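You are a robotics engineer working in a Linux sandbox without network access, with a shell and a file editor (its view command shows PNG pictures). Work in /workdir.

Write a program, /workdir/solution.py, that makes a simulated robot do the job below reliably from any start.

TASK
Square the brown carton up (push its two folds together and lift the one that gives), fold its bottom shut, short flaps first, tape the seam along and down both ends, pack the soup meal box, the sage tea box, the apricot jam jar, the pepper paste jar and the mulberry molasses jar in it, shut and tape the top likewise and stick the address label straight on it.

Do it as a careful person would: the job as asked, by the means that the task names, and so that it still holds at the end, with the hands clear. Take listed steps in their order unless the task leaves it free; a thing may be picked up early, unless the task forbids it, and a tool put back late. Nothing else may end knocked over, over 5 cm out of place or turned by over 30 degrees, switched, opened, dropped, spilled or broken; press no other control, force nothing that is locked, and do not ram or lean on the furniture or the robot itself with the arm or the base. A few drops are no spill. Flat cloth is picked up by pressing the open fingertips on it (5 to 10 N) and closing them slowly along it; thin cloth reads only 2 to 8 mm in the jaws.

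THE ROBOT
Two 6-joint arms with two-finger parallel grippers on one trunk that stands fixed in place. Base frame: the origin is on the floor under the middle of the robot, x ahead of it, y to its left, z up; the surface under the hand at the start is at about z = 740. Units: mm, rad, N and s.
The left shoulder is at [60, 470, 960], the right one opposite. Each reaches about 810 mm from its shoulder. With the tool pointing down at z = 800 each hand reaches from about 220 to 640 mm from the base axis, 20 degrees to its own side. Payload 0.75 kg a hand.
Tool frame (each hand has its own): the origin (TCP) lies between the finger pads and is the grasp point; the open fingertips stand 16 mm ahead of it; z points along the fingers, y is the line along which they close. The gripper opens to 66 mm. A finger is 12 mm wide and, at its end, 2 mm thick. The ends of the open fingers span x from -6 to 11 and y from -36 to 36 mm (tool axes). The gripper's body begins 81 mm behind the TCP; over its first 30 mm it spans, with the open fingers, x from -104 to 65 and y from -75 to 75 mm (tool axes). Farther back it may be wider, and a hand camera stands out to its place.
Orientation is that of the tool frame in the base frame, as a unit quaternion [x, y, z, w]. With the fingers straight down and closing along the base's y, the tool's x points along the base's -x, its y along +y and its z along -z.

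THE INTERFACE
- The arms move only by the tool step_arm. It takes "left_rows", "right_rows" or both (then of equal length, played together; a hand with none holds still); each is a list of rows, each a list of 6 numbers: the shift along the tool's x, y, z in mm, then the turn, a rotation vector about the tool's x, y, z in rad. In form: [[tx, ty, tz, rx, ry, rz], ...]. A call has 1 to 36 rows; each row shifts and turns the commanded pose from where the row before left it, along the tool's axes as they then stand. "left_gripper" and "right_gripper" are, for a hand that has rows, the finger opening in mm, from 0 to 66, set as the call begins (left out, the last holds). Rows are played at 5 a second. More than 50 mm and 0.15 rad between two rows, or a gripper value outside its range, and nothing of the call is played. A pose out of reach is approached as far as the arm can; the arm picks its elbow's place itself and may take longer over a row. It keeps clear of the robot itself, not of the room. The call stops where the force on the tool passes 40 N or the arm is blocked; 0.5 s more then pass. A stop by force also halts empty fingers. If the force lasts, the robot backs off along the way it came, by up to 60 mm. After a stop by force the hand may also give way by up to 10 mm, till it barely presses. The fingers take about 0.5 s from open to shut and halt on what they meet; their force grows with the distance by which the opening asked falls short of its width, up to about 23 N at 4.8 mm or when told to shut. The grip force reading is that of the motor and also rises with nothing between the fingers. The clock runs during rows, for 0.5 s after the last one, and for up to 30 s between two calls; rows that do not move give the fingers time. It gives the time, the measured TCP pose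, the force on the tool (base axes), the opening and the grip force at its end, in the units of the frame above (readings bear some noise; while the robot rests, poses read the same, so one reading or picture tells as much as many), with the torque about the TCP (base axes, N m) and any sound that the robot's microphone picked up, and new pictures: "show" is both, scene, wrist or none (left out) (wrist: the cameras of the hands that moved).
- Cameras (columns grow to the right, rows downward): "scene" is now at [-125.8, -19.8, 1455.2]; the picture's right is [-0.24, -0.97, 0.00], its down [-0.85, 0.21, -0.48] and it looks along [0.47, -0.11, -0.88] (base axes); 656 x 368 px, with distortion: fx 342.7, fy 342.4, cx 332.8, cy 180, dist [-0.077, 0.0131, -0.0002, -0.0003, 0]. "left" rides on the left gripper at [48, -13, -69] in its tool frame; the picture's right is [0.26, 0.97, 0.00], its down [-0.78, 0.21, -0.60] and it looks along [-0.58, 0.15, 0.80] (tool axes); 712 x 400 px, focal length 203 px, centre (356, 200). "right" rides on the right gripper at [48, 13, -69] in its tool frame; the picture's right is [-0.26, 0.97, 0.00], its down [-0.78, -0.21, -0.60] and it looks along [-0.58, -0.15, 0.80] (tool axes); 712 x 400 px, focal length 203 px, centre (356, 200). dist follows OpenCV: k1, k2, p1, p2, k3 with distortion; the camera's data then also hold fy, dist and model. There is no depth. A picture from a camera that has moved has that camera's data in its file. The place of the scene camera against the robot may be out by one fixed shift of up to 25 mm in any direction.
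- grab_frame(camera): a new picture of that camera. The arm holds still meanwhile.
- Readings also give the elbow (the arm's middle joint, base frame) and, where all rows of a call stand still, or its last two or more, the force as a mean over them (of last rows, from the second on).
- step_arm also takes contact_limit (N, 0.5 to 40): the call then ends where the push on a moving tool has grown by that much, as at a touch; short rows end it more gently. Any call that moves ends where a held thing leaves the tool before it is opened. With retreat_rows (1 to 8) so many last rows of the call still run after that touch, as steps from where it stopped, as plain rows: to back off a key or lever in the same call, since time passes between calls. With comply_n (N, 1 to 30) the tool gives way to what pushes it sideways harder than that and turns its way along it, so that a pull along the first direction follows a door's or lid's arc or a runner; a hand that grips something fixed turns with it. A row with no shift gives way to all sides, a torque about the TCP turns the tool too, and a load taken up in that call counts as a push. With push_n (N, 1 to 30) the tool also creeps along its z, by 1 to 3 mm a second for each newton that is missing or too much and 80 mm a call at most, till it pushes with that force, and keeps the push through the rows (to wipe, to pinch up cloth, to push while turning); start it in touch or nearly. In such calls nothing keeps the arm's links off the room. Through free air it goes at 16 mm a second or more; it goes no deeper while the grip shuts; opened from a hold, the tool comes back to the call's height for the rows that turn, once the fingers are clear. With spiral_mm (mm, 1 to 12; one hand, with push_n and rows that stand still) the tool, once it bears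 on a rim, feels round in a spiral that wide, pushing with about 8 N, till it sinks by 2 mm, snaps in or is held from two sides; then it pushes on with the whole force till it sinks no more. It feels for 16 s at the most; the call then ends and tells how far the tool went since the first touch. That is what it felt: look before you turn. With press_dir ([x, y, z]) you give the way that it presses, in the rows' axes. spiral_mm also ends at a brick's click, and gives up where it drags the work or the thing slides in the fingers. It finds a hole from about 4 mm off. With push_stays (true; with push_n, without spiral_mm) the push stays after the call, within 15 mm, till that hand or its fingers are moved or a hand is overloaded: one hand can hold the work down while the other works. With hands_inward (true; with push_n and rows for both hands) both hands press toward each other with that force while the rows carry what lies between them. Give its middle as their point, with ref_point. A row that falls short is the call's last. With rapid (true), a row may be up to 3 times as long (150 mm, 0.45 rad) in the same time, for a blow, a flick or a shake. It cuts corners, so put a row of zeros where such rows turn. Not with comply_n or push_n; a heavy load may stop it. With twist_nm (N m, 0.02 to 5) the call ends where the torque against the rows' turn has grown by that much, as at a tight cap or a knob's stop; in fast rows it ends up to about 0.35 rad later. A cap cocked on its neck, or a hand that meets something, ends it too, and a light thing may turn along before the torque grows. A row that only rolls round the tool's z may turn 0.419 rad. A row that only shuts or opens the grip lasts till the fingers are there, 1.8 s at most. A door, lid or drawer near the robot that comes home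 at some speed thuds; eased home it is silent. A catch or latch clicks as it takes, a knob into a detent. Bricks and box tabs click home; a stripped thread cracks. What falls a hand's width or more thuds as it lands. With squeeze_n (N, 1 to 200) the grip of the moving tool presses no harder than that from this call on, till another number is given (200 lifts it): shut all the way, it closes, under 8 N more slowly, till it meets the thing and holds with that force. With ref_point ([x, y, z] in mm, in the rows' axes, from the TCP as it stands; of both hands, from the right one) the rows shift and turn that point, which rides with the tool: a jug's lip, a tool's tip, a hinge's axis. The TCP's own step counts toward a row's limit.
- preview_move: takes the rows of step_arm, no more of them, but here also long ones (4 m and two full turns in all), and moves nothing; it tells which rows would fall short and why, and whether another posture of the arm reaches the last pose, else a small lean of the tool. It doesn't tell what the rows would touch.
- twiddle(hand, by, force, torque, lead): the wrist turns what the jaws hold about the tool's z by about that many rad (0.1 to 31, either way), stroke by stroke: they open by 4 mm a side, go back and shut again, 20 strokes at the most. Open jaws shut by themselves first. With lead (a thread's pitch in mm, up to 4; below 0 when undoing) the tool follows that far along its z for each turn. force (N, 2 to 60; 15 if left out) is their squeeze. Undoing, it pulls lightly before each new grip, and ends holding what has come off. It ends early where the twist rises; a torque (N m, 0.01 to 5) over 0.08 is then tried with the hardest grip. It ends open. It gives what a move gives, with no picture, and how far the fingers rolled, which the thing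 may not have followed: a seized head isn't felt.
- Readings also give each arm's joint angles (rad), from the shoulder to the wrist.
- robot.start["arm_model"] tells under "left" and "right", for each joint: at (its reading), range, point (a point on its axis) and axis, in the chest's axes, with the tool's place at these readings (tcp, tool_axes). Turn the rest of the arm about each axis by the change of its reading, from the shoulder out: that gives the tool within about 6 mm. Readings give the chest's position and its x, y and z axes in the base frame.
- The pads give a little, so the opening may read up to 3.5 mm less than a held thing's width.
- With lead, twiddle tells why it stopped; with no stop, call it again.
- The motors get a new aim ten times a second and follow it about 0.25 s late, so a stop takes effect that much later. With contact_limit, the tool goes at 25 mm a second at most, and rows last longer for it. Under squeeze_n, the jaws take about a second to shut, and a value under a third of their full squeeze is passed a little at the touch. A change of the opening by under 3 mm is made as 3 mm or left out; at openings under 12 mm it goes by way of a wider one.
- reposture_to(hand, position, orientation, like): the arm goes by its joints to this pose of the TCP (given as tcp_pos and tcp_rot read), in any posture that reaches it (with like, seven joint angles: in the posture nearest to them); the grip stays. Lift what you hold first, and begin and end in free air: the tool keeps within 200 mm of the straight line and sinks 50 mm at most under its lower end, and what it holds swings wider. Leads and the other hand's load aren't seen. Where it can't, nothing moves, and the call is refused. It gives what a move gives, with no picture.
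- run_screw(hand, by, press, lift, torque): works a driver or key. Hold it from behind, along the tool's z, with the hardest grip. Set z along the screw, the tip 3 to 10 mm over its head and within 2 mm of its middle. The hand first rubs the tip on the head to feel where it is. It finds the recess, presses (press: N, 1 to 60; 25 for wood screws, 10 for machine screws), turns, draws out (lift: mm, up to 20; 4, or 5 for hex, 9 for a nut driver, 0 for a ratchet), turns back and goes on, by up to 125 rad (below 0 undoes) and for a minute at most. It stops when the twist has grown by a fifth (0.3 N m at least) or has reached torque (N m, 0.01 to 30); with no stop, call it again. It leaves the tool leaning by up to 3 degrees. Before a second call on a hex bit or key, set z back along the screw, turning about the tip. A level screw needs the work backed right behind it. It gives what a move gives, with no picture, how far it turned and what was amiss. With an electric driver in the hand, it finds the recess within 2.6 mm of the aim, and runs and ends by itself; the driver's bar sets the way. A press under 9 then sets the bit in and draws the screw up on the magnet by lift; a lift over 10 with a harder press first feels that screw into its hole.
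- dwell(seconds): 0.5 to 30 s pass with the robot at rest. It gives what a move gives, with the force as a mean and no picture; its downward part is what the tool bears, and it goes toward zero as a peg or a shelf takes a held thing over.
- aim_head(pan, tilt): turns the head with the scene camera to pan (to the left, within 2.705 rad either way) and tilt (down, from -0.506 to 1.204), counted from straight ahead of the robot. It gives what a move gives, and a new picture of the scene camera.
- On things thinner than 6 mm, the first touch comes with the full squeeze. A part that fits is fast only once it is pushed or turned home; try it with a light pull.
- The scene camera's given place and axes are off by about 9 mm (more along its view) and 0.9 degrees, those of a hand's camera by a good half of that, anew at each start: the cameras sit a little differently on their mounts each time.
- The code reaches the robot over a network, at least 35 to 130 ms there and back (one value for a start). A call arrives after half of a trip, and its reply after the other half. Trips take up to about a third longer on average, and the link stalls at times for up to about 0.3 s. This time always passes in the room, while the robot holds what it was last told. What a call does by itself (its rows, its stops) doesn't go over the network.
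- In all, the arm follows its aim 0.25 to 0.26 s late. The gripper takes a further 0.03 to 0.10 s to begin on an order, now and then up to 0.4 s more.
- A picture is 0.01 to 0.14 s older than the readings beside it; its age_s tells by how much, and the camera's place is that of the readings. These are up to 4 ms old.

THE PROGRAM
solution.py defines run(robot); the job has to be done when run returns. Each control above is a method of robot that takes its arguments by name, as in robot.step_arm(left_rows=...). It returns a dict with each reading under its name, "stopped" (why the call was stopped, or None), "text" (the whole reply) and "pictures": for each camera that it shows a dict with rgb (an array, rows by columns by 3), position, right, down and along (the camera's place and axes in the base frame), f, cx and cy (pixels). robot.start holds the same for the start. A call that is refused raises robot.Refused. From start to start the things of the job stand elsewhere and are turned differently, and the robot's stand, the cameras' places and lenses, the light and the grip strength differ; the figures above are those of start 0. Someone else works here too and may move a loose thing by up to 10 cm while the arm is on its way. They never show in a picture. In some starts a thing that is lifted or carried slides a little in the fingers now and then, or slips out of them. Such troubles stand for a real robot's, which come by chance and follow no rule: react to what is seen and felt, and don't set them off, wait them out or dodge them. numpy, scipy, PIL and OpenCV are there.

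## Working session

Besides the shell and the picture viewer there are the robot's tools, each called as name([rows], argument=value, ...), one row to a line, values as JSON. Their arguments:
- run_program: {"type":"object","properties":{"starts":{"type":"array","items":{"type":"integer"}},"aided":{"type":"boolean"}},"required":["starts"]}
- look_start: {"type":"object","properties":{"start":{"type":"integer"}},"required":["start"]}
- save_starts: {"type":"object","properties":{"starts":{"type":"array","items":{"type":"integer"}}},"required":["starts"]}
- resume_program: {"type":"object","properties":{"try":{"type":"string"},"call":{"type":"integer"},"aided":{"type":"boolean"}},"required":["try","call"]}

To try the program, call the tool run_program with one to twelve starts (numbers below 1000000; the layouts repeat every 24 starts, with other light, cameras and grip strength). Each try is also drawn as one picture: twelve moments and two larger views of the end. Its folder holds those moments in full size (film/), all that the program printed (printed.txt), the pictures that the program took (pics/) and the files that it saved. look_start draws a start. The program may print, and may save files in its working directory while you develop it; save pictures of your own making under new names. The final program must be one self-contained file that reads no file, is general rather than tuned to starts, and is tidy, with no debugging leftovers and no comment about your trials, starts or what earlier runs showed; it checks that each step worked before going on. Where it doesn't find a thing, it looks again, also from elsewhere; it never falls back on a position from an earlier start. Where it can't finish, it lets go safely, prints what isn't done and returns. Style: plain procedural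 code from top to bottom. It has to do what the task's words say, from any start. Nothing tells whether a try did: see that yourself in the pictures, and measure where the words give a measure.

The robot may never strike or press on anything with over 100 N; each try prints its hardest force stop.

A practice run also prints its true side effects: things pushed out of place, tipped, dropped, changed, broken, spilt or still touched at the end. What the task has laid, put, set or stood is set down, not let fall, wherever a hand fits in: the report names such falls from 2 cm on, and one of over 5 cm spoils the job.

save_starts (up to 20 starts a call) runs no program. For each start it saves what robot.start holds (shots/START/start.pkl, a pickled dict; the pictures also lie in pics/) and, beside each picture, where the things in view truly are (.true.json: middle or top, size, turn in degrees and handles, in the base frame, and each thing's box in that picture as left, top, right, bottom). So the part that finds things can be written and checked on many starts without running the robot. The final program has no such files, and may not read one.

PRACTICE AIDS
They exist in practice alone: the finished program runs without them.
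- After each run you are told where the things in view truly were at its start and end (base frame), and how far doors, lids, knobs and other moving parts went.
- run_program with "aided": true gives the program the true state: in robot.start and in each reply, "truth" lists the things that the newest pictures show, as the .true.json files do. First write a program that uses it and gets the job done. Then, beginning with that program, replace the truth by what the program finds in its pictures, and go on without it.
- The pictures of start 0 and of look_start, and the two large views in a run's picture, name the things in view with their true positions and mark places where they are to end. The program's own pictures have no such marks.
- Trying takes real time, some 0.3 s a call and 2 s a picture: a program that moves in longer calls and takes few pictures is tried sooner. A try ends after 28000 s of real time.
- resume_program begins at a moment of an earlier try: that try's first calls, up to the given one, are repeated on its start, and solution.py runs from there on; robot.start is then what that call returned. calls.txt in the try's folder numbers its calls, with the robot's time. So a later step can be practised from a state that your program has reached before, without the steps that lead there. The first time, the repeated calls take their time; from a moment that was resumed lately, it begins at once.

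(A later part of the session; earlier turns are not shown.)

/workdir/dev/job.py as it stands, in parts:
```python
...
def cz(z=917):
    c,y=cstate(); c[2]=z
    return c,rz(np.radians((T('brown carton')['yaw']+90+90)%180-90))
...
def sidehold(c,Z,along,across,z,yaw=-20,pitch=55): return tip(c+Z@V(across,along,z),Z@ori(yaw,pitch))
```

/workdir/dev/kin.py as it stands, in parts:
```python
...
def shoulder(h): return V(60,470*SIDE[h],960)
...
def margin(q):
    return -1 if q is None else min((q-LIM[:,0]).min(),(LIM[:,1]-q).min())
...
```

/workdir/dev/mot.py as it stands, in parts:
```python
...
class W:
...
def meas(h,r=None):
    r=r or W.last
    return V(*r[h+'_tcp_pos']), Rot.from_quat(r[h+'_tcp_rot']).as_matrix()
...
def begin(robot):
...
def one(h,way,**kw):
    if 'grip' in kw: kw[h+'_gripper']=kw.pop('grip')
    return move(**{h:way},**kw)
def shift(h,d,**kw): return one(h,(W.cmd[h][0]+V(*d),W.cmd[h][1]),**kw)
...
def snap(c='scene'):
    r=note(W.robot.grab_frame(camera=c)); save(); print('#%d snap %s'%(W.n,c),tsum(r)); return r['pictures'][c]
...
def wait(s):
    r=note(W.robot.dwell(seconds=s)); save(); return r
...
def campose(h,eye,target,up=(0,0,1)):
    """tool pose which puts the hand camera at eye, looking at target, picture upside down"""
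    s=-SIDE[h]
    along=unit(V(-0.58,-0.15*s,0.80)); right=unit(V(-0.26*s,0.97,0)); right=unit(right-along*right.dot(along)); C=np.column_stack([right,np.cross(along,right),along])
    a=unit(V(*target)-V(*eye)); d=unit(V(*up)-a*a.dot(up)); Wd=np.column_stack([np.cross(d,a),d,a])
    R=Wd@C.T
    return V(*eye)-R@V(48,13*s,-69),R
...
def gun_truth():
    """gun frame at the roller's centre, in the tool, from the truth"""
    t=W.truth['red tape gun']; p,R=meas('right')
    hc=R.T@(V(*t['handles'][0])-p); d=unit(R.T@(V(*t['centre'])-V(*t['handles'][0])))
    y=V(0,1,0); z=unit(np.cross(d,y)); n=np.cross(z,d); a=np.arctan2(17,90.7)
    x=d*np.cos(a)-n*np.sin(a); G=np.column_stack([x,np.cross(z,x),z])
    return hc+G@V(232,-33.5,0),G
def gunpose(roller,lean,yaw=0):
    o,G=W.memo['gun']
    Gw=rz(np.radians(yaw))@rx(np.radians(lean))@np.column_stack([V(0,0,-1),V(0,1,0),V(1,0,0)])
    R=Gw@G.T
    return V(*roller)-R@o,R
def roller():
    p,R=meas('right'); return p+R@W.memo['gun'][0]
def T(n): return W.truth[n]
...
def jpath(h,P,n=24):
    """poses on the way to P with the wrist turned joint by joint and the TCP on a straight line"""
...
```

resume_program(try="046_start0", call=104, aided=true)

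```text
start 0: the program ran to its end; ended at 295 s after 12 calls; force stops 0; side effects: pc carton back bottom is still touched; pc gun is still touched; pc carton front bottom is still touched; picture: runs/047_start0/film.png
truly, at the start (base frame, mm): brown carton middle [395.0, -225.0, 742.0], turned -90.0 degrees; soup meal box middle [424.0, 32.0, 754.0], turned -46.0 degrees; brown carton inside top [350.0, -225.0, 818.0], turned -90.0 degrees; sage tea box middle [385.0, 181.0, 753.0], turned 118.0 degrees; apricot jam jar middle [268.0, 204.0, 770.0], turned 156.0 degrees; pepper paste jar middle [531.0, 94.0, 770.0], turned 77.0 degrees; mulberry molasses jar middle [290.0, 120.0, 770.0], turned -90.0 degrees; address label middle [520.0, -15.0, 815.0], turned -90.0 degrees; brown carton left bottom flap middle [310.0, -190.0, 748.0], turned to 0.0 degrees (shut 90.0, open 0.0); brown carton left wall middle [395.0, -190.0, 748.0], turned to 2.0 degrees (shut 90.0, open 0.0); brown carton front bottom flap middle [306.0, -225.0, 742.0], turned to 0.0 degrees (shut 90.0, open 0.0); brown carton left top flap middle [480.0, -190.0, 748.0], turned to 0.0 degrees (shut 90.0, open 0.0); brown carton front top flap middle [484.0, -225.0, 742.0], turned to 0.0 degrees (shut 90.0, open 0.0); label feeder middle [546.0, -15.0, 777.0], turned -90.0 degrees; brown carton back bottom flap middle [306.0, -375.0, 751.0], turned to 0.0 degrees (shut 90.0, open 0.0); brown carton back wall middle [395.0, -375.0, 751.0], turned to 178.0 degrees (shut 90.0, open 0.0)
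truly, at the end (base frame, mm): brown carton middle [270.0, -146.0, 866.0], turned -107.0 degrees; soup meal box middle [447.0, 15.0, 754.0], turned -43.0 degrees; brown carton inside top [343.0, -168.0, 911.0], turned -107.0 degrees; sage tea box middle [385.0, 181.0, 753.0], turned 118.0 degrees; apricot jam jar middle [268.0, 204.0, 770.0], turned 156.0 degrees; pepper paste jar middle [531.0, 94.0, 770.0], turned 77.0 degrees; mulberry molasses jar middle [291.0, 307.0, 770.0], turned -91.0 degrees; address label middle [520.0, -15.0, 815.0], turned -90.0 degrees; brown carton back bottom flap middle [385.0, -181.0, 936.0], turned to 60.5 degrees (shut 90.0, open 0.0); brown carton front bottom flap middle [302.0, -155.0, 936.0], turned to 60.6 degrees (shut 90.0, open 0.0); brown carton right bottom flap middle [322.0, -239.0, 915.0], turned to 87.8 degrees (shut 90.0, open 0.0); brown carton back wall middle [417.0, -190.0, 866.0], turned to 90.1 degrees (shut 90.0, open 0.0); red tape gun middle [418.0, -310.0, 1125.0], turned -3.0 degrees; brown carton right wall middle [311.0, -275.0, 866.0], turned to 89.8 degrees (shut 90.0, open 0.0); brown carton left top flap middle [376.0, -60.0, 781.0], turned to -1.2 degrees (shut 90.0, open 0.0); brown carton front top flap middle [269.0, -146.0, 778.0], turned to -0.2 degrees (shut 90.0, open 0.0)
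truly, parts that move: brown carton left bottom flap turns from 90 (shut) to 0 (open) degrees: 0 at the start, 0 to 90 on the way, 87.8 at the end; brown carton left wall turns from 90 (shut) to 0 (open) degrees: 2 at the start, 2 to 89.9 on the way, 89.9 at the end; brown carton front bottom flap turns from 90 (shut) to 0 (open) degrees: 0 at the start, 0 to 90.3 on the way, 60.6 at the end; brown carton left top flap turns from 90 (shut) to 0 (open) degrees: 0 at the start, -1.2 to 0 on the way, -1.2 at the end; brown carton front top flap turns from 90 (shut) to 0 (open) degrees: 0 at the start, -0.2 to 1.4 on the way, -0.2 at the end; brown carton back bottom flap turns from 90 (shut) to 0 (open) degrees: 0 at the start, 0 to 85.5 on the way, 60.5 at the end; brown carton back wall turns from 90 (shut) to 0 (open) degrees: 178 at the start, 90.1 to 178 on the way, 90.1 at the end; brown carton right bottom flap turns from 90 (shut) to 0 (open) degrees: 89.7 at the start, 87.1 to 90 on the way, 87.8 at the end
resumed from /workdir/runs/046_start0/st/0042.pkl
#43  l [ 356 -138 1008] e[0 4 2] [0 0 0] F[-2  9  0] w30 C[268, -145, 866] y-107 t90 backB=51 backwall=90 frontB=51 leftB=87 leftT=-1 leftwall=89 rightB=87 rightwall=89
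#44  l [ 359 -142  967] e[ 6  0 21] [-2 -1  0] F[ 2 -3  6] w30 C[267, -145, 866] y-107 t90 backB=57 backwall=90 frontB=54 leftB=87 leftT=-1 rightB=87 rightwall=89
#45  l [ 363 -143  962] e[17 -3 48] [-4 -3  1] F[ 1  2 18] w30 C[270, -146, 866] y-107 t90 backB=59 backT=3 backwall=90 frontB=59 leftB=87 leftT=-1 rightB=87
#46  r [ 331 -632  936] e[-2  5 -3] [1 0 1] F[-4  4  0] w66 
#47  r [ 334 -636  803] e[1 2 4] [ 0 -1  0] F[0 0 2] w66 
#48  r [ 334 -637  768] e[2 2 2] [1 0 0] F[-1  0  3] w66 
#49  r [ 334 -638  768] e[3 1 2] [ 0 -1  1] F[1 1 4] w22 
#50  r [ 555 -600  997] e[-8 -1 -9] [0 2 1] F[-8  3 -5] w22 
#51  r [ 576 -596  995] e[ -7  -1 -10] [0 2 1] F[-8  3 -4] w22 
#52  r [ 579 -597 1144] e[ -4  -2 -12] [0 1 0] F[ -9   4 -10] w22 
#53  r [ 378 -326 1216] e[ -2   4 -14] [-1  2  1] F[ 0 -2 -8] w22 C[270, -146, 866] y-107 t90 backB=60 backwall=90 frontB=60 gun[418, -308, 1124] y-3 t73 leftT=-1 rightB=87 rightwall=89
[ 55.8 -30.4 231.2] [[ 28.2  -0.1 -95.9]
 [  0.3 100.    0. ]
 [ 95.9  -0.3  28.2]]
```

```bash
cd /workdir; ./m 047 2 1 044s 045s 045l 053s
```

```text
(no output)
```

View /workdir/tmp/m.png

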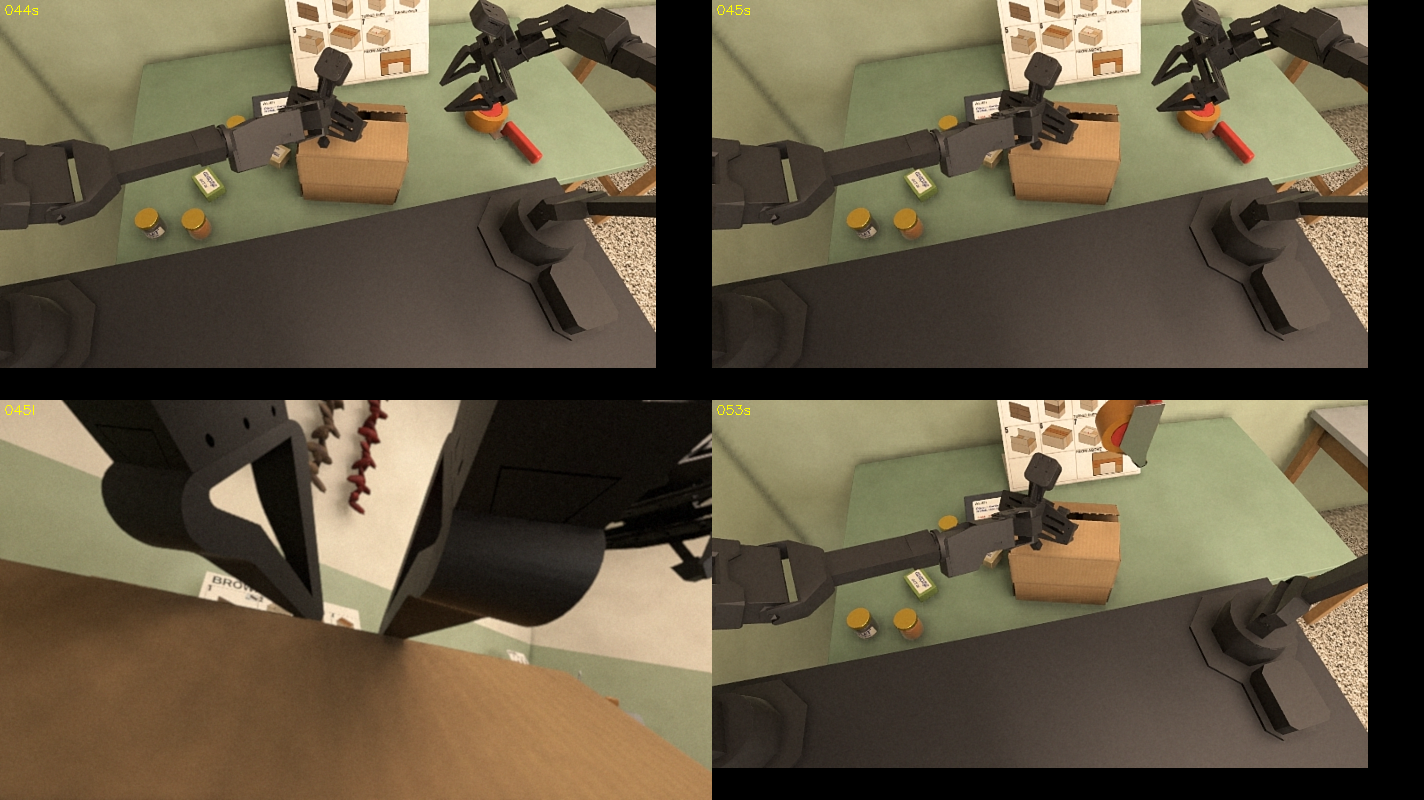

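```bash
cd /workdir; cat > solution.py <<'E'
import sys; sys.path.insert(0,'/workdir/dev')
from job import *
def run(robot):
    begin(robot); W.nogun=False
    c,Z=cz()
    one('left',sidehold(c,Z,10,25,65,-33),step=15)
    one('left',sidehold(c,Z,10,45,60,-33),step=8,show='both')
    one('left',sidehold(c,Z,10,36,-10,-33),step=8,show='both')
    one('left',sidehold(c,Z,10,15,-45,-33),step=8,show='both')
    c,Z=cz(); yaw=np.degrees(np.arctan2(Z[1,0],Z[0,0]))
    def at(u,z,lean): return gunpose(c+Z@V(0,u,z),lean,yaw)
    one('right',[at(-50,170,25),at(80,170,25),at(150,80,20),at(150,-30,7)],step=25,astep=.06,show='both')
    W.memo['gun']=gun_truth(); print(W.memo['gun'][0],Z.T@(roller()-c)); wait(0.5)
E
python3 dry.py 047 54; tail -1 runs/047*/calls.txt
```

```text
  File "/workdir/solution.py", line 12, in run
RuntimeError: reach right -1.00 [[0.6, -0.27, 1.4, -0.33, 1.49, 0.54], [0.65, -0.23, 1.11, -0.14, 1.76, 0.8], [0.78, -0.05, 0.76, -0.06, 1.92, 1.11], None, None]

116 294.9 s dwell
```

```bash
cd /workdir; cat > tmp/a.py <<'E'
import sys; sys.path.insert(0,'/workdir/dev')
from job import *
def setgun(g):
    G=ry(np.radians(g))@np.column_stack([V(0,0,1),V(0,1,0),V(-1,0,0)])
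    W.memo['gun']=(G@V(238,-33,0),G)
for g in (16,35,50,65):
  setgun(g)
  for c,A in ((V(343,-168,917),-17),(V(400,-150,917),-10),(V(400,-100,917),0),(V(350,-100,917),0),(V(350,-60,917),0)):
    Z=rz(np.radians(A)); out=[]
    for u,z,l in ((140,-55,7),(126,-10,20),(115,12,35),(0,12,40),(-126,-55,45),(-126,-55,70)):
        P=gunpose(c+Z@V(0,u,z),l,A); q=ik('right',*P)
        out.append('%d/%.1f'%(np.linalg.norm(P[0]-P[1][:,2]*HAND-shoulder('right')),margin(q)))
    print(g,c,A,out)
E
python3 tmp/a.py
```

```text
16 [ 343. -168.  917.] -17 ['607/-1.0', '541/0.8', '450/1.2', '364/1.1', '264/0.7', '210/0.5']
16 [ 400. -150.  917.] -10 ['636/-1.0', '573/0.7', '488/1.1', '409/1.1', '322/0.9', '278/0.7']
16 [ 400. -100.  917.] 0 ['657/-1.0', '597/0.5', '517/1.1', '444/1.1', '367/1.0', '331/0.7']
16 [ 350. -100.  917.] 0 ['637/-1.0', '575/0.7', '491/1.1', '414/1.1', '330/0.9', '289/0.7']
16 [350. -60. 917.] 0 ['668/-1.0', '602/0.4', '513/1.1', '427/1.2', '328/0.9', '270/0.7']
35 [ 343. -168.  917.] -17 ['585/0.6', '519/0.9', '430/1.2', '335/0.9', '220/0.5', '155/0.3']
35 [ 400. -150.  917.] -10 ['606/-1.0', '543/0.9', '457/1.3', '368/1.1', '266/0.7', '214/0.5']
35 [ 400. -100.  917.] 0 ['622/-1.0', '561/0.9', '480/1.2', '397/1.2', '308/0.8', '265/0.7']
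35 [ 350. -100.  917.] 0 ['606/-1.0', '543/1.0', '458/1.3', '371/1.1', '273/0.7', '225/0.5']
35 [350. -60. 917.] 0 ['639/-1.0', '572/0.8', '484/1.2', '388/1.2', '274/0.7', '206/0.5']
50 [ 343. -168.  917.] -17 ['568/0.7', '504/0.9', '419/1.0', '316/0.9', '186/0.4', '109/0.1']
50 [ 400. -150.  917.] -10 ['583/0.6', '521/1.0', '438/1.2', '340/1.0', '223/0.5', '162/0.3']
50 [ 400. -100.  917.] 0 ['596/0.5', '536/0.9', '457/1.2', '365/1.1', '262/0.7', '215/0.5']
50 [ 350. -100.  917.] 0 ['582/0.6', '521/1.0', '439/1.3', '343/1.0', '229/0.5', '173/0.3']
50 [350. -60. 917.] 0 ['617/-1.0', '552/0.8', '467/1.2', '363/1.1', '234/0.6', '156/0.3']
65 [ 343. -168.  917.] -17 ['553/0.7', '493/0.8', '414/0.7', '303/0.7', '158/0.3', '63/-0.0']
65 [ 400. -150.  917.] -10 ['564/0.6', '505/1.0', '427/0.9', '320/0.8', '187/0.4', '115/0.2']
65 [ 400. -100.  917.] 0 ['574/0.6', '516/0.9', '442/0.9', '341/0.8', '224/0.3', '171/0.3']
65 [ 350. -100.  917.] 0 ['562/0.6', '503/1.0', '427/0.9', '321/0.8', '192/0.3', '126/0.2']
65 [350. -60. 917.] 0 ['598/0.4', '537/0.8', '458/0.9', '346/0.7', '204/0.3', '117/0.2']
```

```bash
cd /workdir; cat > solution.py <<'E'
import sys; sys.path.insert(0,'/workdir/dev')
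from job import *
def run(robot):
    begin(robot); W.nogun=False
    c,Z=cz()
    one('left',sidehold(c,Z,10,25,65,-33),step=15)
    one('left',sidehold(c,Z,10,45,60,-33),step=8,show='both')
    one('left',sidehold(c,Z,10,36,-10,-33),step=8,show='both')
    one('left',sidehold(c,Z,10,15,-45,-33),step=8,show='both')
    one('right',(V(380,-380,1230),ori(0,62)),step=25,astep=.04,hold=3)
    one('right',(V(400,-380,1180),ori(0,42)),step=25,astep=.04,show='both')
    W.memo['gun']=gun_truth(); print(W.memo['gun'][0],W.memo['gun'][1]*100)
    c,Z=cz(); yaw=np.degrees(np.arctan2(Z[1,0],Z[0,0]))
    def at(u,z,lean,x=0): return gunpose(c+Z@V(x,u,z),lean,yaw)
    one('right',[at(-100,100,30,110),at(80,70,35,110),at(150,30,30,60),at(150,10,25),at(148,-40,14)],step=25,astep=.06,show='both')
    W.memo['gun']=gun_truth(); print(W.memo['gun'][0],Z.T@(roller()-c)); wait(0.5)
E
python3 dry.py 047 54
```

```text
dry run ok
```

resume_program(try="047_start0", call=116, aided=true)

```text
start 0: the program ran to its end; ended at 316 s after 8 calls; force stops 0; side effects: pc carton back bottom is still touched; pc carton front bottom is still touched; pc gun is still touched; picture: runs/048_start0/film.png
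truly, at the start (base frame, mm): brown carton middle [395.0, -225.0, 742.0], turned -90.0 degrees; soup meal box middle [424.0, 32.0, 754.0], turned -46.0 degrees; brown carton inside top [350.0, -225.0, 818.0], turned -90.0 degrees; sage tea box middle [385.0, 181.0, 753.0], turned 118.0 degrees; apricot jam jar middle [268.0, 204.0, 770.0], turned 156.0 degrees; pepper paste jar middle [531.0, 94.0, 770.0], turned 77.0 degrees; mulberry molasses jar middle [290.0, 120.0, 770.0], turned -90.0 degrees; address label middle [520.0, -15.0, 815.0], turned -90.0 degrees; brown carton left bottom flap middle [310.0, -190.0, 748.0], turned to 0.0 degrees (shut 90.0, open 0.0); brown carton left wall middle [395.0, -190.0, 748.0], turned to 2.0 degrees (shut 90.0, open 0.0); brown carton front bottom flap middle [306.0, -225.0, 742.0], turned to 0.0 degrees (shut 90.0, open 0.0); brown carton left top flap middle [480.0, -190.0, 748.0], turned to 0.0 degrees (shut 90.0, open 0.0); brown carton front top flap middle [484.0, -225.0, 742.0], turned to 0.0 degrees (shut 90.0, open 0.0); label feeder middle [546.0, -15.0, 777.0], turned -90.0 degrees; brown carton back bottom flap middle [306.0, -375.0, 751.0], turned to 0.0 degrees (shut 90.0, open 0.0); brown carton back wall middle [395.0, -375.0, 751.0], turned to 178.0 degrees (shut 90.0, open 0.0)
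truly, at the end (base frame, mm): brown carton middle [249.0, -143.0, 865.0], turned -106.0 degrees; soup meal box middle [447.0, 15.0, 754.0], turned -43.0 degrees; brown carton inside top [322.0, -164.0, 910.0], turned -106.0 degrees; sage tea box middle [385.0, 181.0, 753.0], turned 118.0 degrees; apricot jam jar middle [268.0, 204.0, 770.0], turned 156.0 degrees; pepper paste jar middle [531.0, 94.0, 770.0], turned 77.0 degrees; mulberry molasses jar middle [291.0, 307.0, 770.0], turned -91.0 degrees; address label middle [520.0, -15.0, 815.0], turned -90.0 degrees; brown carton back bottom flap middle [359.0, -176.0, 916.0], turned to 90.3 degrees (shut 90.0, open 0.0); brown carton left bottom flap middle [343.0, -94.0, 912.0], turned to 90.0 degrees (shut 90.0, open 0.0); brown carton front bottom flap middle [285.0, -154.0, 917.0], turned to 88.0 degrees (shut 90.0, open 0.0); brown carton back wall middle [397.0, -187.0, 866.0], turned to 90.4 degrees (shut 90.0, open 0.0); brown carton right bottom flap middle [302.0, -236.0, 912.0], turned to 90.0 degrees (shut 90.0, open 0.0); red tape gun middle [391.0, -21.0, 1015.0], turned 17.0 degrees; brown carton left wall middle [354.0, -58.0, 865.0], turned to 89.6 degrees (shut 90.0, open 0.0); brown carton right wall middle [292.0, -272.0, 866.0], turned to 89.6 degrees (shut 90.0, open 0.0)
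truly, parts that move: brown carton left bottom flap turns from 90 (shut) to 0 (open) degrees: 0 at the start, 0 to 90 on the way, 90 at the end; brown carton left wall turns from 90 (shut) to 0 (open) degrees: 2 at the start, 2 to 89.9 on the way, 89.6 at the end; brown carton front bottom flap turns from 90 (shut) to 0 (open) degrees: 0 at the start, 0 to 88 on the way, 88 at the end; brown carton left top flap turns from 90 (shut) to 0 (open) degrees: 0 at the start, -1.2 to 0 on the way, -1.2 at the end; brown carton front top flap turns from 90 (shut) to 0 (open) degrees: 0 at the start, 0 to 0 on the way, 0 at the end; brown carton back bottom flap turns from 90 (shut) to 0 (open) degrees: 0 at the start, 0 to 90.3 on the way, 90.3 at the end; brown carton back wall turns from 90 (shut) to 0 (open) degrees: 178 at the start, 90.1 to 178 on the way, 90.4 at the end; brown carton right bottom flap turns from 90 (shut) to 0 (open) degrees: 87.1 at the start, 87.1 to 90 on the way, 90 at the end
resumed from /workdir/runs/047_start0/st/0054.pkl
#55  l [ 356 -156  989] e[-5  0 -2] [0 0 0] F[-4 11 -1] w30 
#56  l [ 376 -162  986] e[-4 -1  0] [0 0 0] F[-5 12 -1] w30 C[265, -147, 866] y-107 t90 backB=52 backT=1 backwall=90 frontB=51 gun[419, -310, 1126] y-3 t73 leftB=87 leftwall=89 rightB=87 rightwall=89
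#57  l [ 379 -162  943] e[ 7 -3 27] [-3 -1  0] F[ 3 -4  8] w30 C[258, -146, 866] y-106 t90 backB=75 backwall=90 frontB=71 gun[419, -310, 1126] y-3 t73 leftB=88 leftwall=89 rightB=88 rightwall=89
#58  l [ 373 -157  932] e[21 -4 50] [-5 -3  1] F[ 5 -5 18] w30 C[251, -144, 865] y-106 t90 backB=90 backwall=90 frontB=87 gun[418, -310, 1127] y-3 t73 leftB=89 leftwall=89 rightB=89 rightwall=89
#59  r [ 379 -378 1222] e[-1  2 -8] [-1  2  0] F[3 2 1] w22 
#60  r [ 395 -378 1171] e[-5  2 -9] [-1  1  0] F[ -5  -1 -10] w22 C[250, -143, 865] y-106 t89 backB=90 backT=-3 backwall=90 frontB=87 gun[410, -360, 1072] y-162 t90 leftB=89 rightB=89 rightwall=89
[143.  -30.8 189.5] [[ 65.3  -0.3 -75.7]
 [  0.5 100.    0. ]
 [ 75.7  -0.4  65.3]]
#61  r [ 340  -47 1100] e[ -4  -3 -14] [-2  1  0] F[-2 -9 -8] w22 C[249, -143, 865] y-106 t89 backB=90 backwall=90 frontB=88 gun[391, -21, 1015] y17 t72 leftB=90 leftwall=89 rightB=90 rightwall=89
[ 80.1 -27.2 226.5] [ 69.1 136.9 -41.5]
```

```bash
cd /workdir; ./m 048 2 1 060s 061s 061r 058l
```

```text
(no output)
```

View /workdir/tmp/m.png

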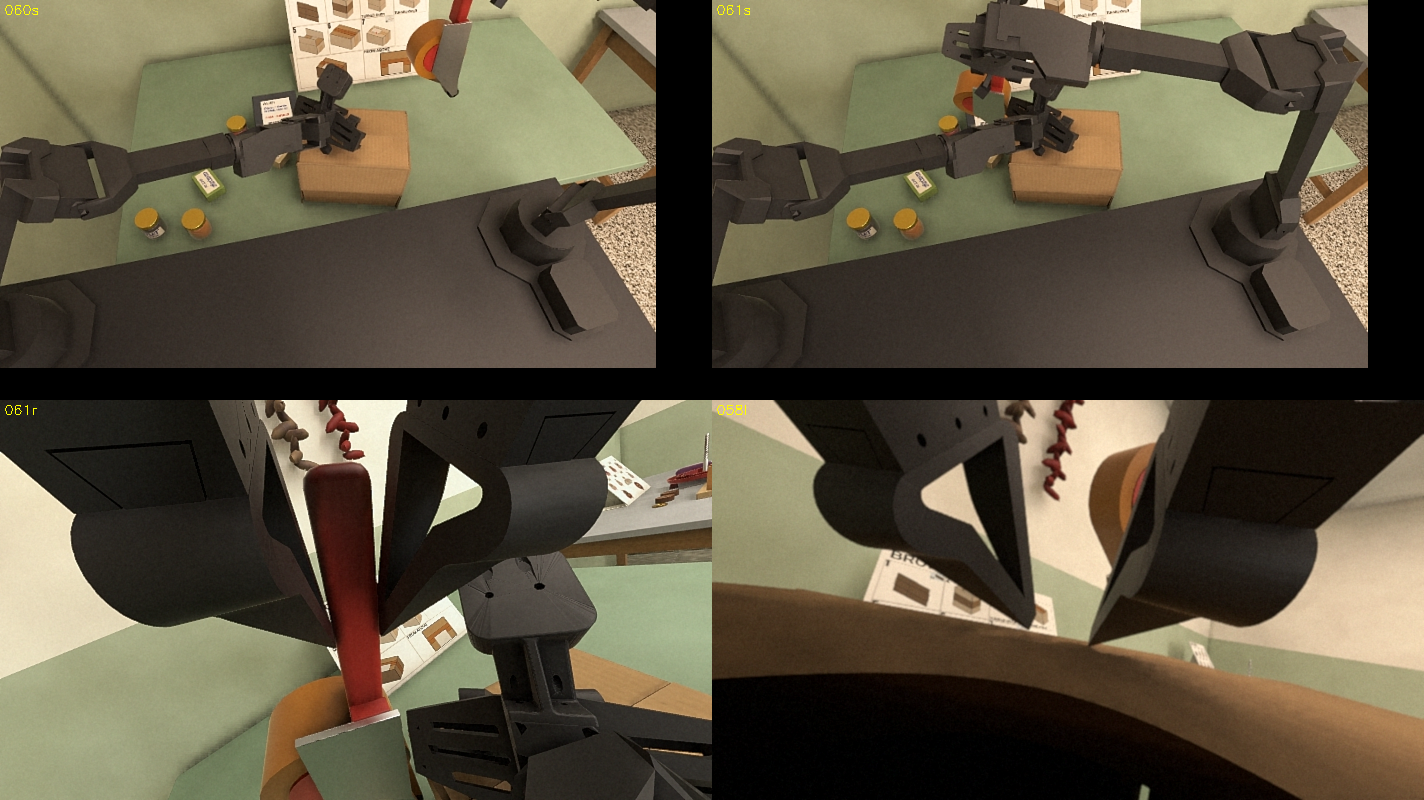

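```bash
cd /workdir; cat > solution.py <<'E'
import sys; sys.path.insert(0,'/workdir/dev')
from job import *
def run(robot):
    begin(robot); W.nogun=False
    p=V(380,-480,1150)
    one('right',[(p,ori(0,15)),(p,ori(80,0)),(p,ori(165,-5)),(p,ori(165,-32)),(p,ori(165,-14))],step=25,astep=.08,show='both')
    W.memo['gun']=gun_truth(); print(W.memo['gun'][0],W.memo['gun'][1]*100)
    c,Z=cz(); yaw=np.degrees(np.arctan2(Z[1,0],Z[0,0]))+180
    def at(u,z,lean,x=0): return gunpose(c+Z@V(x,-u,z),lean,yaw)
    one('right',[at(150,-45,5)],step=25,astep=.06,show='both'); print(Z.T@(roller()-c))
    one('right',[at(115,-45,5)],step=5,show='both'); print(Z.T@(roller()-c))
    one('right',[at(115,-5,5)],step=5,show='both'); print(Z.T@(roller()-c))
    one('right',[at(115,12,8),at(100,12,15),at(60,10,20)],step=5,astep=.04,show='both'); print(Z.T@(roller()-c))
E
python3 dry.py 048 60; tail -3 runs/048*/calls.txt
```

```text
  File "/workdir/solution.py", line 13, in run
RuntimeError: reach right -0.25 [[0.82, -0.34, 1.62, -0.53, 2.07, -2.32], [0.87, -0.24, 1.46, -0.59, 2.18, -2.35], [0.93, -0.09, 1.31, -0.65, 2.28, -2.36], [0.97, 0.05, 1.15, -0.7, 2.35, -2.39], [1.01, 0.21, 0.96, -0.76, 2.43, -2.44]]

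122 308.2 s step_arm
123 314.6 s step_arm
124 315.9 s dwell
```

```bash
cd /workdir; sed -i 's/ori(165,-32)),(p,ori(165,-14))/ori(165,-48)),(p,ori(165,-28))/; s/at(115,12,8),at(100,12,15),at(60,10,20)/at(115,12,5),at(100,12,8),at(65,10,8)/' solution.py; python3 dry.py 048 60
```

```text
dry run ok
```

resume_program(try="048_start0", call=122, aided=true)

```text
start 0: the program ran to its end; ended at 332 s after 6 calls; force stops 0; side effects: pc carton back bottom is still touched; pc carton front bottom is still touched; pc gun is still touched; picture: runs/049_start0/film.png
truly, at the start (base frame, mm): brown carton middle [395.0, -225.0, 742.0], turned -90.0 degrees; soup meal box middle [424.0, 32.0, 754.0], turned -46.0 degrees; brown carton inside top [350.0, -225.0, 818.0], turned -90.0 degrees; sage tea box middle [385.0, 181.0, 753.0], turned 118.0 degrees; apricot jam jar middle [268.0, 204.0, 770.0], turned 156.0 degrees; pepper paste jar middle [531.0, 94.0, 770.0], turned 77.0 degrees; mulberry molasses jar middle [290.0, 120.0, 770.0], turned -90.0 degrees; address label middle [520.0, -15.0, 815.0], turned -90.0 degrees; brown carton left bottom flap middle [310.0, -190.0, 748.0], turned to 0.0 degrees (shut 90.0, open 0.0); brown carton left wall middle [395.0, -190.0, 748.0], turned to 2.0 degrees (shut 90.0, open 0.0); brown carton front bottom flap middle [306.0, -225.0, 742.0], turned to 0.0 degrees (shut 90.0, open 0.0); brown carton left top flap middle [480.0, -190.0, 748.0], turned to 0.0 degrees (shut 90.0, open 0.0); brown carton front top flap middle [484.0, -225.0, 742.0], turned to 0.0 degrees (shut 90.0, open 0.0); label feeder middle [546.0, -15.0, 777.0], turned -90.0 degrees; brown carton back bottom flap middle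 [306.0, -375.0, 751.0], turned to 0.0 degrees (shut 90.0, open 0.0); brown carton back wall middle [395.0, -375.0, 751.0], turned to 178.0 degrees (shut 90.0, open 0.0)
truly, at the end (base frame, mm): brown carton middle [249.0, -143.0, 865.0], turned -106.0 degrees; soup meal box middle [447.0, 15.0, 754.0], turned -43.0 degrees; brown carton inside top [323.0, -165.0, 910.0], turned -106.0 degrees; sage tea box middle [385.0, 181.0, 753.0], turned 118.0 degrees; apricot jam jar middle [268.0, 204.0, 770.0], turned 156.0 degrees; pepper paste jar middle [531.0, 94.0, 770.0], turned 77.0 degrees; mulberry molasses jar middle [291.0, 307.0, 770.0], turned -91.0 degrees; address label middle [520.0, -15.0, 815.0], turned -90.0 degrees; brown carton back bottom flap middle [360.0, -176.0, 916.0], turned to 90.3 degrees (shut 90.0, open 0.0); brown carton left bottom flap middle [343.0, -94.0, 912.0], turned to 90.0 degrees (shut 90.0, open 0.0); brown carton front bottom flap middle [286.0, -154.0, 917.0], turned to 87.9 degrees (shut 90.0, open 0.0); brown carton back wall middle [397.0, -187.0, 866.0], turned to 90.4 degrees (shut 90.0, open 0.0); brown carton right bottom flap middle [302.0, -236.0, 912.0], turned to 90.0 degrees (shut 90.0, open 0.0); red tape gun middle [292.0, -284.0, 1073.0], turned -106.0 degrees; brown carton right wall middle [292.0, -273.0, 866.0], turned to 89.6 degrees (shut 90.0, open 0.0); brown carton left top flap middle [355.0, -57.0, 781.0], turned to -1.1 degrees (shut 90.0, open 0.0)
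truly, parts that move: brown carton left bottom flap turns from 90 (shut) to 0 (open) degrees: 0 at the start, 0 to 90 on the way, 90 at the end; brown carton left wall turns from 90 (shut) to 0 (open) degrees: 2 at the start, 2 to 89.6 on the way, 89.6 at the end; brown carton front bottom flap turns from 90 (shut) to 0 (open) degrees: 0 at the start, 0 to 87.9 on the way, 87.9 at the end; brown carton left top flap turns from 90 (shut) to 0 (open) degrees: 0 at the start, -1.2 to 0 on the way, -1.1 at the end; brown carton front top flap turns from 90 (shut) to 0 (open) degrees: 0 at the start, -0.2 to 12.1 on the way, 12.1 at the end; brown carton back bottom flap turns from 90 (shut) to 0 (open) degrees: 0 at the start, 0 to 90.3 on the way, 90.3 at the end; brown carton back wall turns from 90 (shut) to 0 (open) degrees: 178 at the start, 90.1 to 178 on the way, 90.4 at the end; brown carton right bottom flap turns from 90 (shut) to 0 (open) degrees: 87.8 at the start, 87.3 to 90 on the way, 90 at the end
resumed from /workdir/runs/048_start0/st/0060.pkl
#61  r [ 382 -482 1144] e[ 2 -2 -6] [0 1 0] F[ 4  0 -2] w22 
#62  r [ 375 -479 1143] e[-5  1 -7] [0 1 0] F[-4  0 -9] w22 C[250, -143, 865] y-106 t89 backB=90 backT=-4 backwall=90 frontB=87 gun[387, -498, 1044] y-12 t103 leftT=-1 rightB=89 rightwall=89
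[-65.1 -37.4 229.2] [[-24.8  -0.4 -96.9]
 [ -1.5 100.    0. ]
 [ 96.9   1.4 -24.8]]
#63  r [ 283 -328 1106] e[-2 -5 -6] [-1  0  0] F[-3 -4 -8] w22 C[250, -143, 865] y-106 t89 backB=90 backwall=90 frontB=87 gun[269, -351, 1007] y-105 t90 leftB=89 leftT=-1 rightB=89 rightwall=89
[   0.3 -158.2  -51.5]
#64  r [ 291 -296 1106] e[-4 -6 -6] [-1  0  0] F[-3 -6 -7] w22 C[250, -143, 865] y-106 t89 backB=90 backwall=90 frontB=87 gun[277, -319, 1007] y-107 t90 leftB=89 leftT=-1 rightB=89 rightwall=89
[  -1.8 -127.2  -51.7]
#65  r [ 292 -295 1146] e[-3 -5 -7] [-1  0  0] F[ -4  -6 -10] w22 C[250, -143, 865] y-106 t89 backB=90 backwall=90 frontB=87 gun[277, -319, 1047] y-107 t90 leftB=90 leftwall=89 rightB=90 rightwall=89
[  -0.3 -126.5  -12.6]
#66  r [ 312 -242 1166] e[  0 -12  -2] [-3  0  0] F[ -5 -11  -1] w24 heard: rip C[249, -143, 865] y-106 t89 backB=90 backwall=90 frontB=87 gun[292, -284, 1073] y-106 t90 leftB=90 leftT=-1 rightB=90 rightwall=89
[  6.  -86.9   8.4]
```

```bash
cd /workdir; ./m 049 2 1 064s 066s 066r 065r
```

```text
(no output)
```

View /workdir/tmp/m.png

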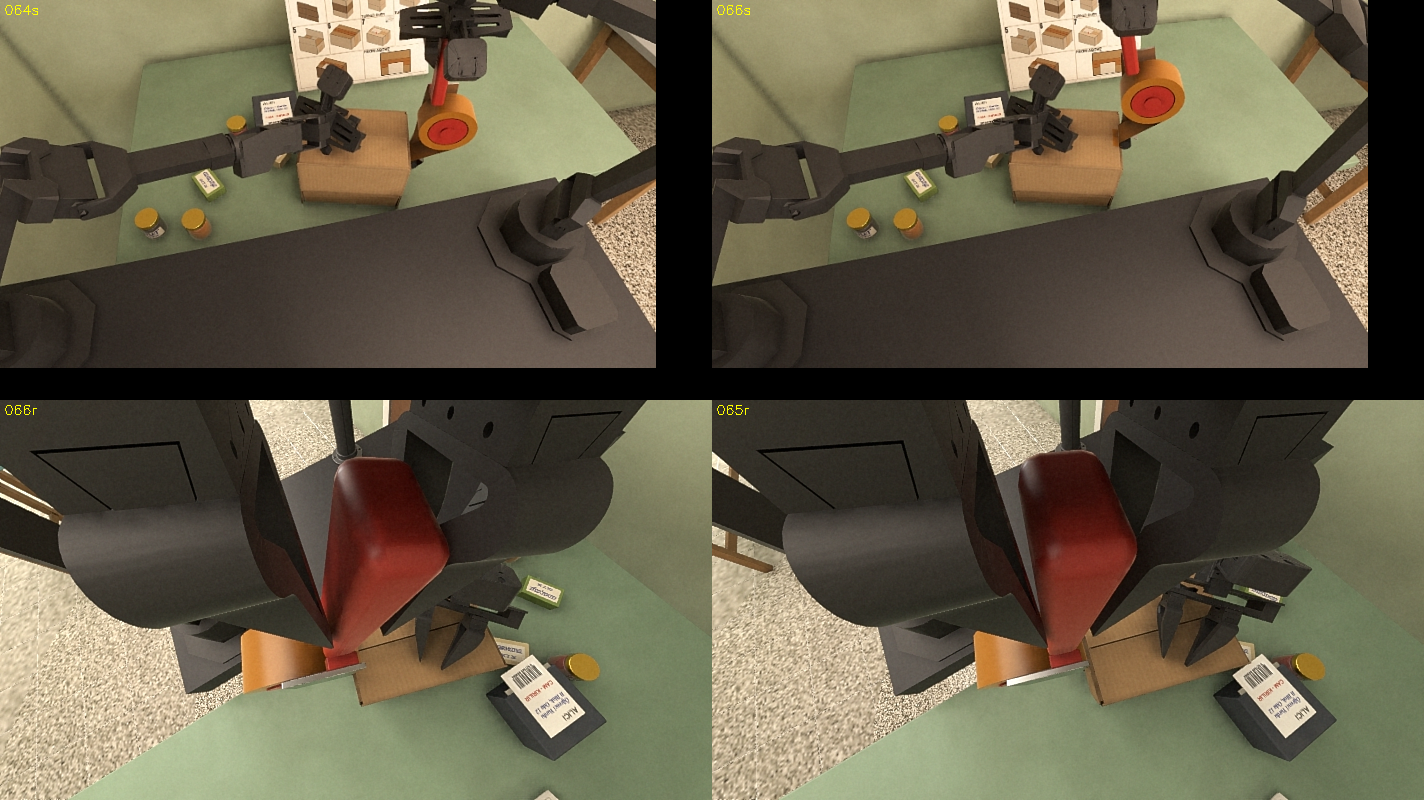

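```bash
cd /workdir; python3 - <<'E'
import cv2,numpy as np,glob
d=glob.glob('runs/049*')[0]
ims=[cv2.imread(d+'/im/%03ds.png'%n)[70:200,360:490] for n in(64,65,66)]
im=np.hstack([cv2.resize(x,None,fx=3.5,fy=3.5,interpolation=cv2.INTER_CUBIC) for x in ims])
cv2.imwrite('tmp/m.png',im)
E
tail -3 runs/049*/calls.txt; ls runs/049*/film
```

```text
126 325.3 s step_arm
127 327.6 s step_arm
128 331.8 s step_arm
00_294s.png
01_308s.png
02_308s.png
03_321s.png
04_323s.png
05_323s.png
06_325s.png
07_325s.png
08_328s.png
09_332s.png
10_332s.png
11_332s.png
```

View /workdir/tmp/m.png

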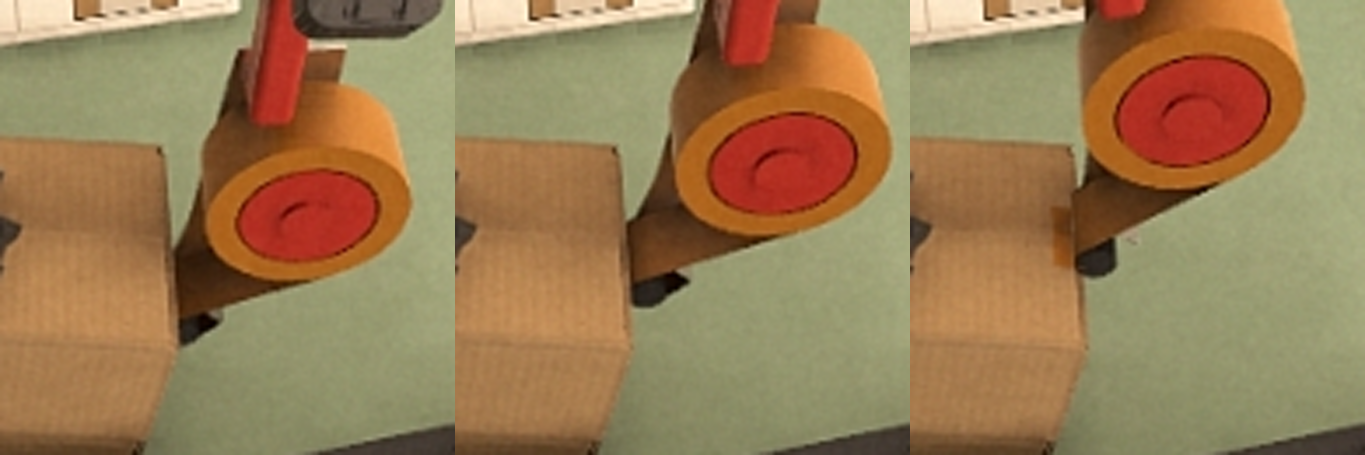

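View /workdir/runs/049_start0/film.png

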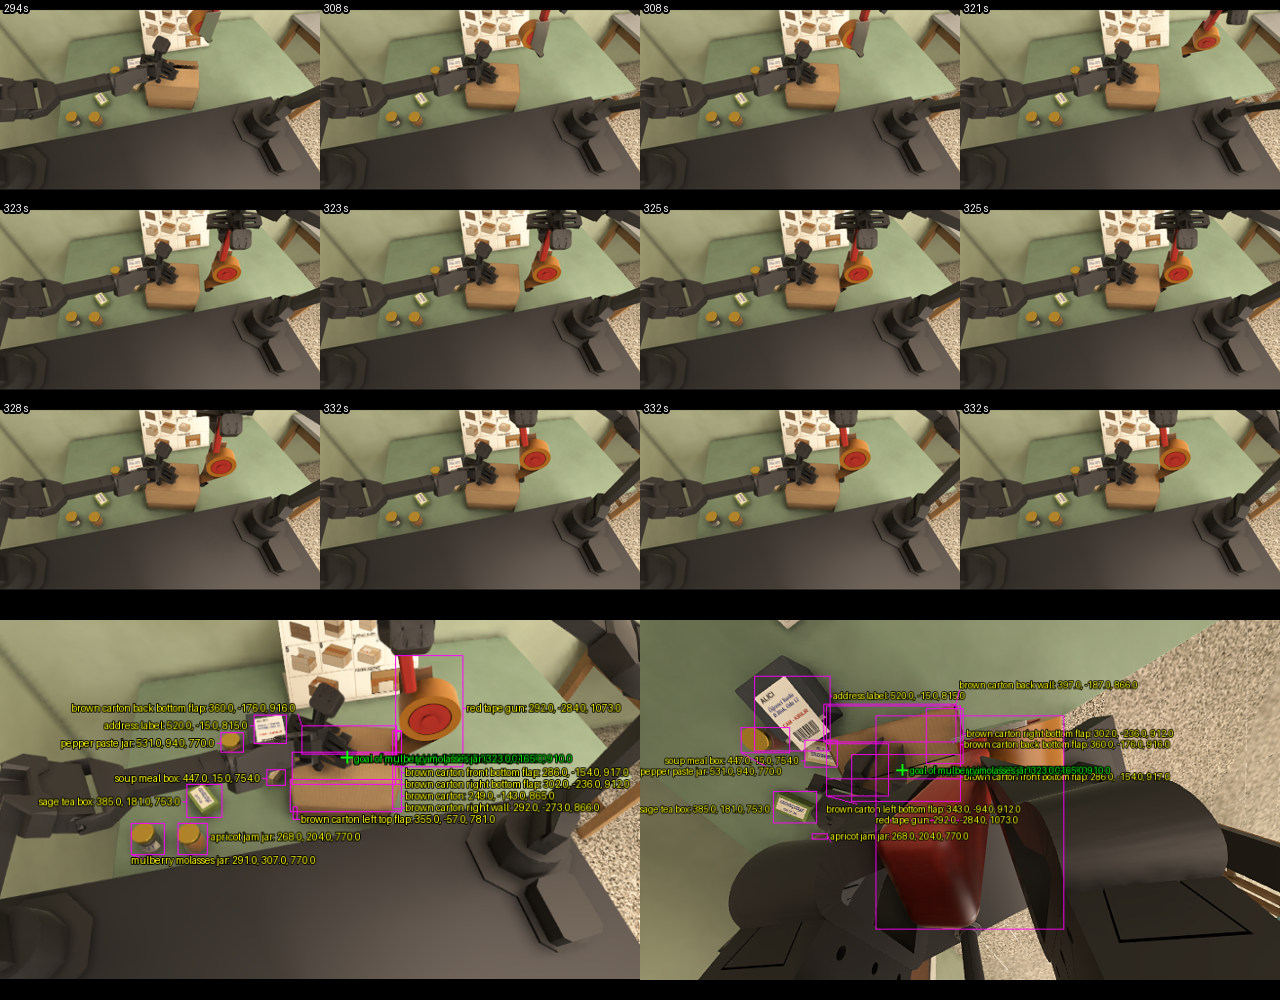

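```bash
cd /workdir; cat > solution.py <<'E'
import sys; sys.path.insert(0,'/workdir/dev')
from job import *
def run(robot):
    begin(robot); W.nogun=False
    c,Z=cz(); yaw=np.degrees(np.arctan2(Z[1,0],Z[0,0]))+180
    def at(u,z,lean,x=0): return gunpose(c+Z@V(x,-u,z),lean,yaw)
    def go(*p,**k):
        one('right',[at(*a) for a in p],step=5,astep=.04,show='scene',**k); print('  roller',Z.T@(roller()-c),Z.T@(meas('right')[0]+meas('right')[1]@gun_truth()[0]-c))
    go((90,25,8),(70,25,8))
    go((60,16,8),(40,16,8))
    shift('left',[-10,10,70],step=10,show='both')
    one('left',jpath('left',campose('left',c+Z@V(-60,260,60),c+V(0,0,20))),show='both',grip=66)
    go((0,14,6)); snap('left')
    go((-50,14,0)); snap('left')
E
python3 dry.py 049 66
```

```text
dry run ok
```

resume_program(try="049_start0", call=128, aided=true)

```text
start 0: the program ran to its end; ended at 348 s after 8 calls; force stops 0; side effects: pc gun is still touched; picture: runs/050_start0/film.png
truly, at the start (base frame, mm): brown carton middle [395.0, -225.0, 742.0], turned -90.0 degrees; soup meal box middle [424.0, 32.0, 754.0], turned -46.0 degrees; brown carton inside top [350.0, -225.0, 818.0], turned -90.0 degrees; sage tea box middle [385.0, 181.0, 753.0], turned 118.0 degrees; apricot jam jar middle [268.0, 204.0, 770.0], turned 156.0 degrees; pepper paste jar middle [531.0, 94.0, 770.0], turned 77.0 degrees; mulberry molasses jar middle [290.0, 120.0, 770.0], turned -90.0 degrees; address label middle [520.0, -15.0, 815.0], turned -90.0 degrees; brown carton left bottom flap middle [310.0, -190.0, 748.0], turned to 0.0 degrees (shut 90.0, open 0.0); brown carton left wall middle [395.0, -190.0, 748.0], turned to 2.0 degrees (shut 90.0, open 0.0); brown carton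 front bottom flap middle [306.0, -225.0, 742.0], turned to 0.0 degrees (shut 90.0, open 0.0); brown carton left top flap middle [480.0, -190.0, 748.0], turned to 0.0 degrees (shut 90.0, open 0.0); brown carton front top flap middle [484.0, -225.0, 742.0], turned to 0.0 degrees (shut 90.0, open 0.0); label feeder middle [546.0, -15.0, 777.0], turned -90.0 degrees; brown carton back bottom flap middle [306.0, -375.0, 751.0], turned to 0.0 degrees (shut 90.0, open 0.0); brown carton back wall middle [395.0, -375.0, 751.0], turned to 178.0 degrees (shut 90.0, open 0.0)
truly, at the end (base frame, mm): brown carton middle [257.0, -140.0, 866.0], turned -105.0 degrees; soup meal box middle [447.0, 15.0, 754.0], turned -43.0 degrees; brown carton inside top [331.0, -160.0, 911.0], turned -105.0 degrees; sage tea box middle [385.0, 181.0, 753.0], turned 118.0 degrees; apricot jam jar middle [268.0, 204.0, 770.0], turned 156.0 degrees; pepper paste jar middle [531.0, 94.0, 770.0], turned 77.0 degrees; mulberry molasses jar middle [291.0, 307.0, 770.0], turned -91.0 degrees; address label middle [520.0, -15.0, 815.0], turned -90.0 degrees; brown carton left bottom flap middle [350.0, -89.0, 913.0], turned to 90.0 degrees (shut 90.0, open 0.0); brown carton left wall middle [361.0, -53.0, 866.0], turned to 89.6 degrees (shut 90.0, open 0.0); red tape gun middle [321.0, -167.0, 1070.0], turned 78.0 degrees; brown carton front bottom flap middle [294.0, -150.0, 917.0], turned to 90.3 degrees (shut 90.0, open 0.0); brown carton left top flap middle [361.0, -52.0, 781.0], turned to -1.1 degrees (shut 90.0, open 0.0); brown carton back bottom flap middle [368.0, -171.0, 917.0], turned to 90.3 degrees (shut 90.0, open 0.0); brown carton back wall middle [405.0, -181.0, 866.0], turned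 to 90.4 degrees (shut 90.0, open 0.0); brown carton front top flap middle [261.0, -141.0, 778.0], turned to 6.3 degrees (shut 90.0, open 0.0)
truly, parts that move: brown carton left bottom flap turns from 90 (shut) to 0 (open) degrees: 0 at the start, 0 to 90 on the way, 90 at the end; brown carton left wall turns from 90 (shut) to 0 (open) degrees: 2 at the start, 2 to 89.6 on the way, 89.6 at the end; brown carton front bottom flap turns from 90 (shut) to 0 (open) degrees: 0 at the start, 0 to 90.3 on the way, 90.3 at the end; brown carton left top flap turns from 90 (shut) to 0 (open) degrees: 0 at the start, -1.1 to 0 on the way, -1.1 at the end; brown carton front top flap turns from 90 (shut) to 0 (open) degrees: 0 at the start, 0 to 12.2 on the way, 6.3 at the end; brown carton back bottom flap turns from 90 (shut) to 0 (open) degrees: 0 at the start, 0 to 90.3 on the way, 90.3 at the end; brown carton back wall turns from 90 (shut) to 0 (open) degrees: 178 at the start, 90.4 to 178 on the way, 90.4 at the end; brown carton right bottom flap turns from 90 (shut) to 0 (open) degrees: 89.7 at the start, 89.7 to 90 on the way, 90 at the end
resumed from /workdir/runs/049_start0/st/0066.pkl
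#67  r [ 307 -237 1179] e[-3 -2 -4] [-1  0  0] F[-4 -6 -7] w22 C[250, -143, 865] y-106 t89 backB=90 backT=-4 backwall=90 frontB=89 gun[292, -266, 1078] y-100 t91 leftB=90 leftwall=89 rightB=90
  roller [  0.4 -76.4  20.6] [ -1.3 -76.2  16.6]
#68  r [ 316 -211 1177] e[-2 -5  3] [ 0 -1  0] F[-3 -6  2] w22 heard: rip C[250, -143, 865] y-106 t89 backB=90 backT=-4 backwall=90 frontB=90 frontT=12 gun[302, -238, 1077] y-102 t91 leftB=90 rightB=90
  roller [  4.8 -45.7  19. ] [  2.2 -44.9  15.6]
#69  l [ 345 -141  938] e[  3   1 -13] [1 0 0] F[ 2 -7 -3] w30 C[253, -144, 866] y-106 t90 backB=90 backwall=90 frontB=90 frontT=9 gun[303, -238, 1077] y-100 t91 leftB=90 leftT=-1 rightB=90
#70  l [330  14 959] e[-3 -3 -4] [0 0 0] F[ 5 -7 -1] w66 C[254, -139, 866] y-105 t90 backB=90 backwall=90 frontB=90 frontT=8 gun[302, -232, 1076] y-107 t90 leftB=90 leftT=-1 leftwall=89
#71  r [ 325 -182 1177] e[-2 -6  5] [ 0 -2  0] F[-4 -7  5] w22 heard: rip C[257, -140, 866] y-105 t90 backB=90 backwall=90 frontB=90 frontT=6 gun[312, -203, 1075] y-107 t90 leftB=90 leftT=-1 leftwall=89
  roller [ 6.9 -5.6 19.1] [-0.   0.8 16.1]
#72 snap left C[257, -140, 866] y-105 t90 backB=90 backwall=90 frontB=90 frontT=6 gun[312, -203, 1075] y-107 t90 leftB=90 leftT=-1 leftwall=89
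#73  r [ 332 -158 1174] e[-2 -6  5] [ 0 -2  0] F[-2 -6  3] w22 heard: rip C[257, -140, 866] y-105 t90 backB=90 backwall=90 frontB=90 frontT=6 gun[321, -168, 1070] y76 t90 leftB=90 leftT=-1 leftwall=89
  roller [ 7.2 44.8 18.6] [-2.3 52.  16.1]
#74 snap left C[257, -140, 866] y-105 t90 backB=90 backwall=90 frontB=90 frontT=6 gun[321, -167, 1070] y78 t90 leftB=90 leftT=-1 leftwall=89
```

```bash
cd /workdir; ./m 050 2 1 068s 071s 073s 074l
```

```text
(no output)
```

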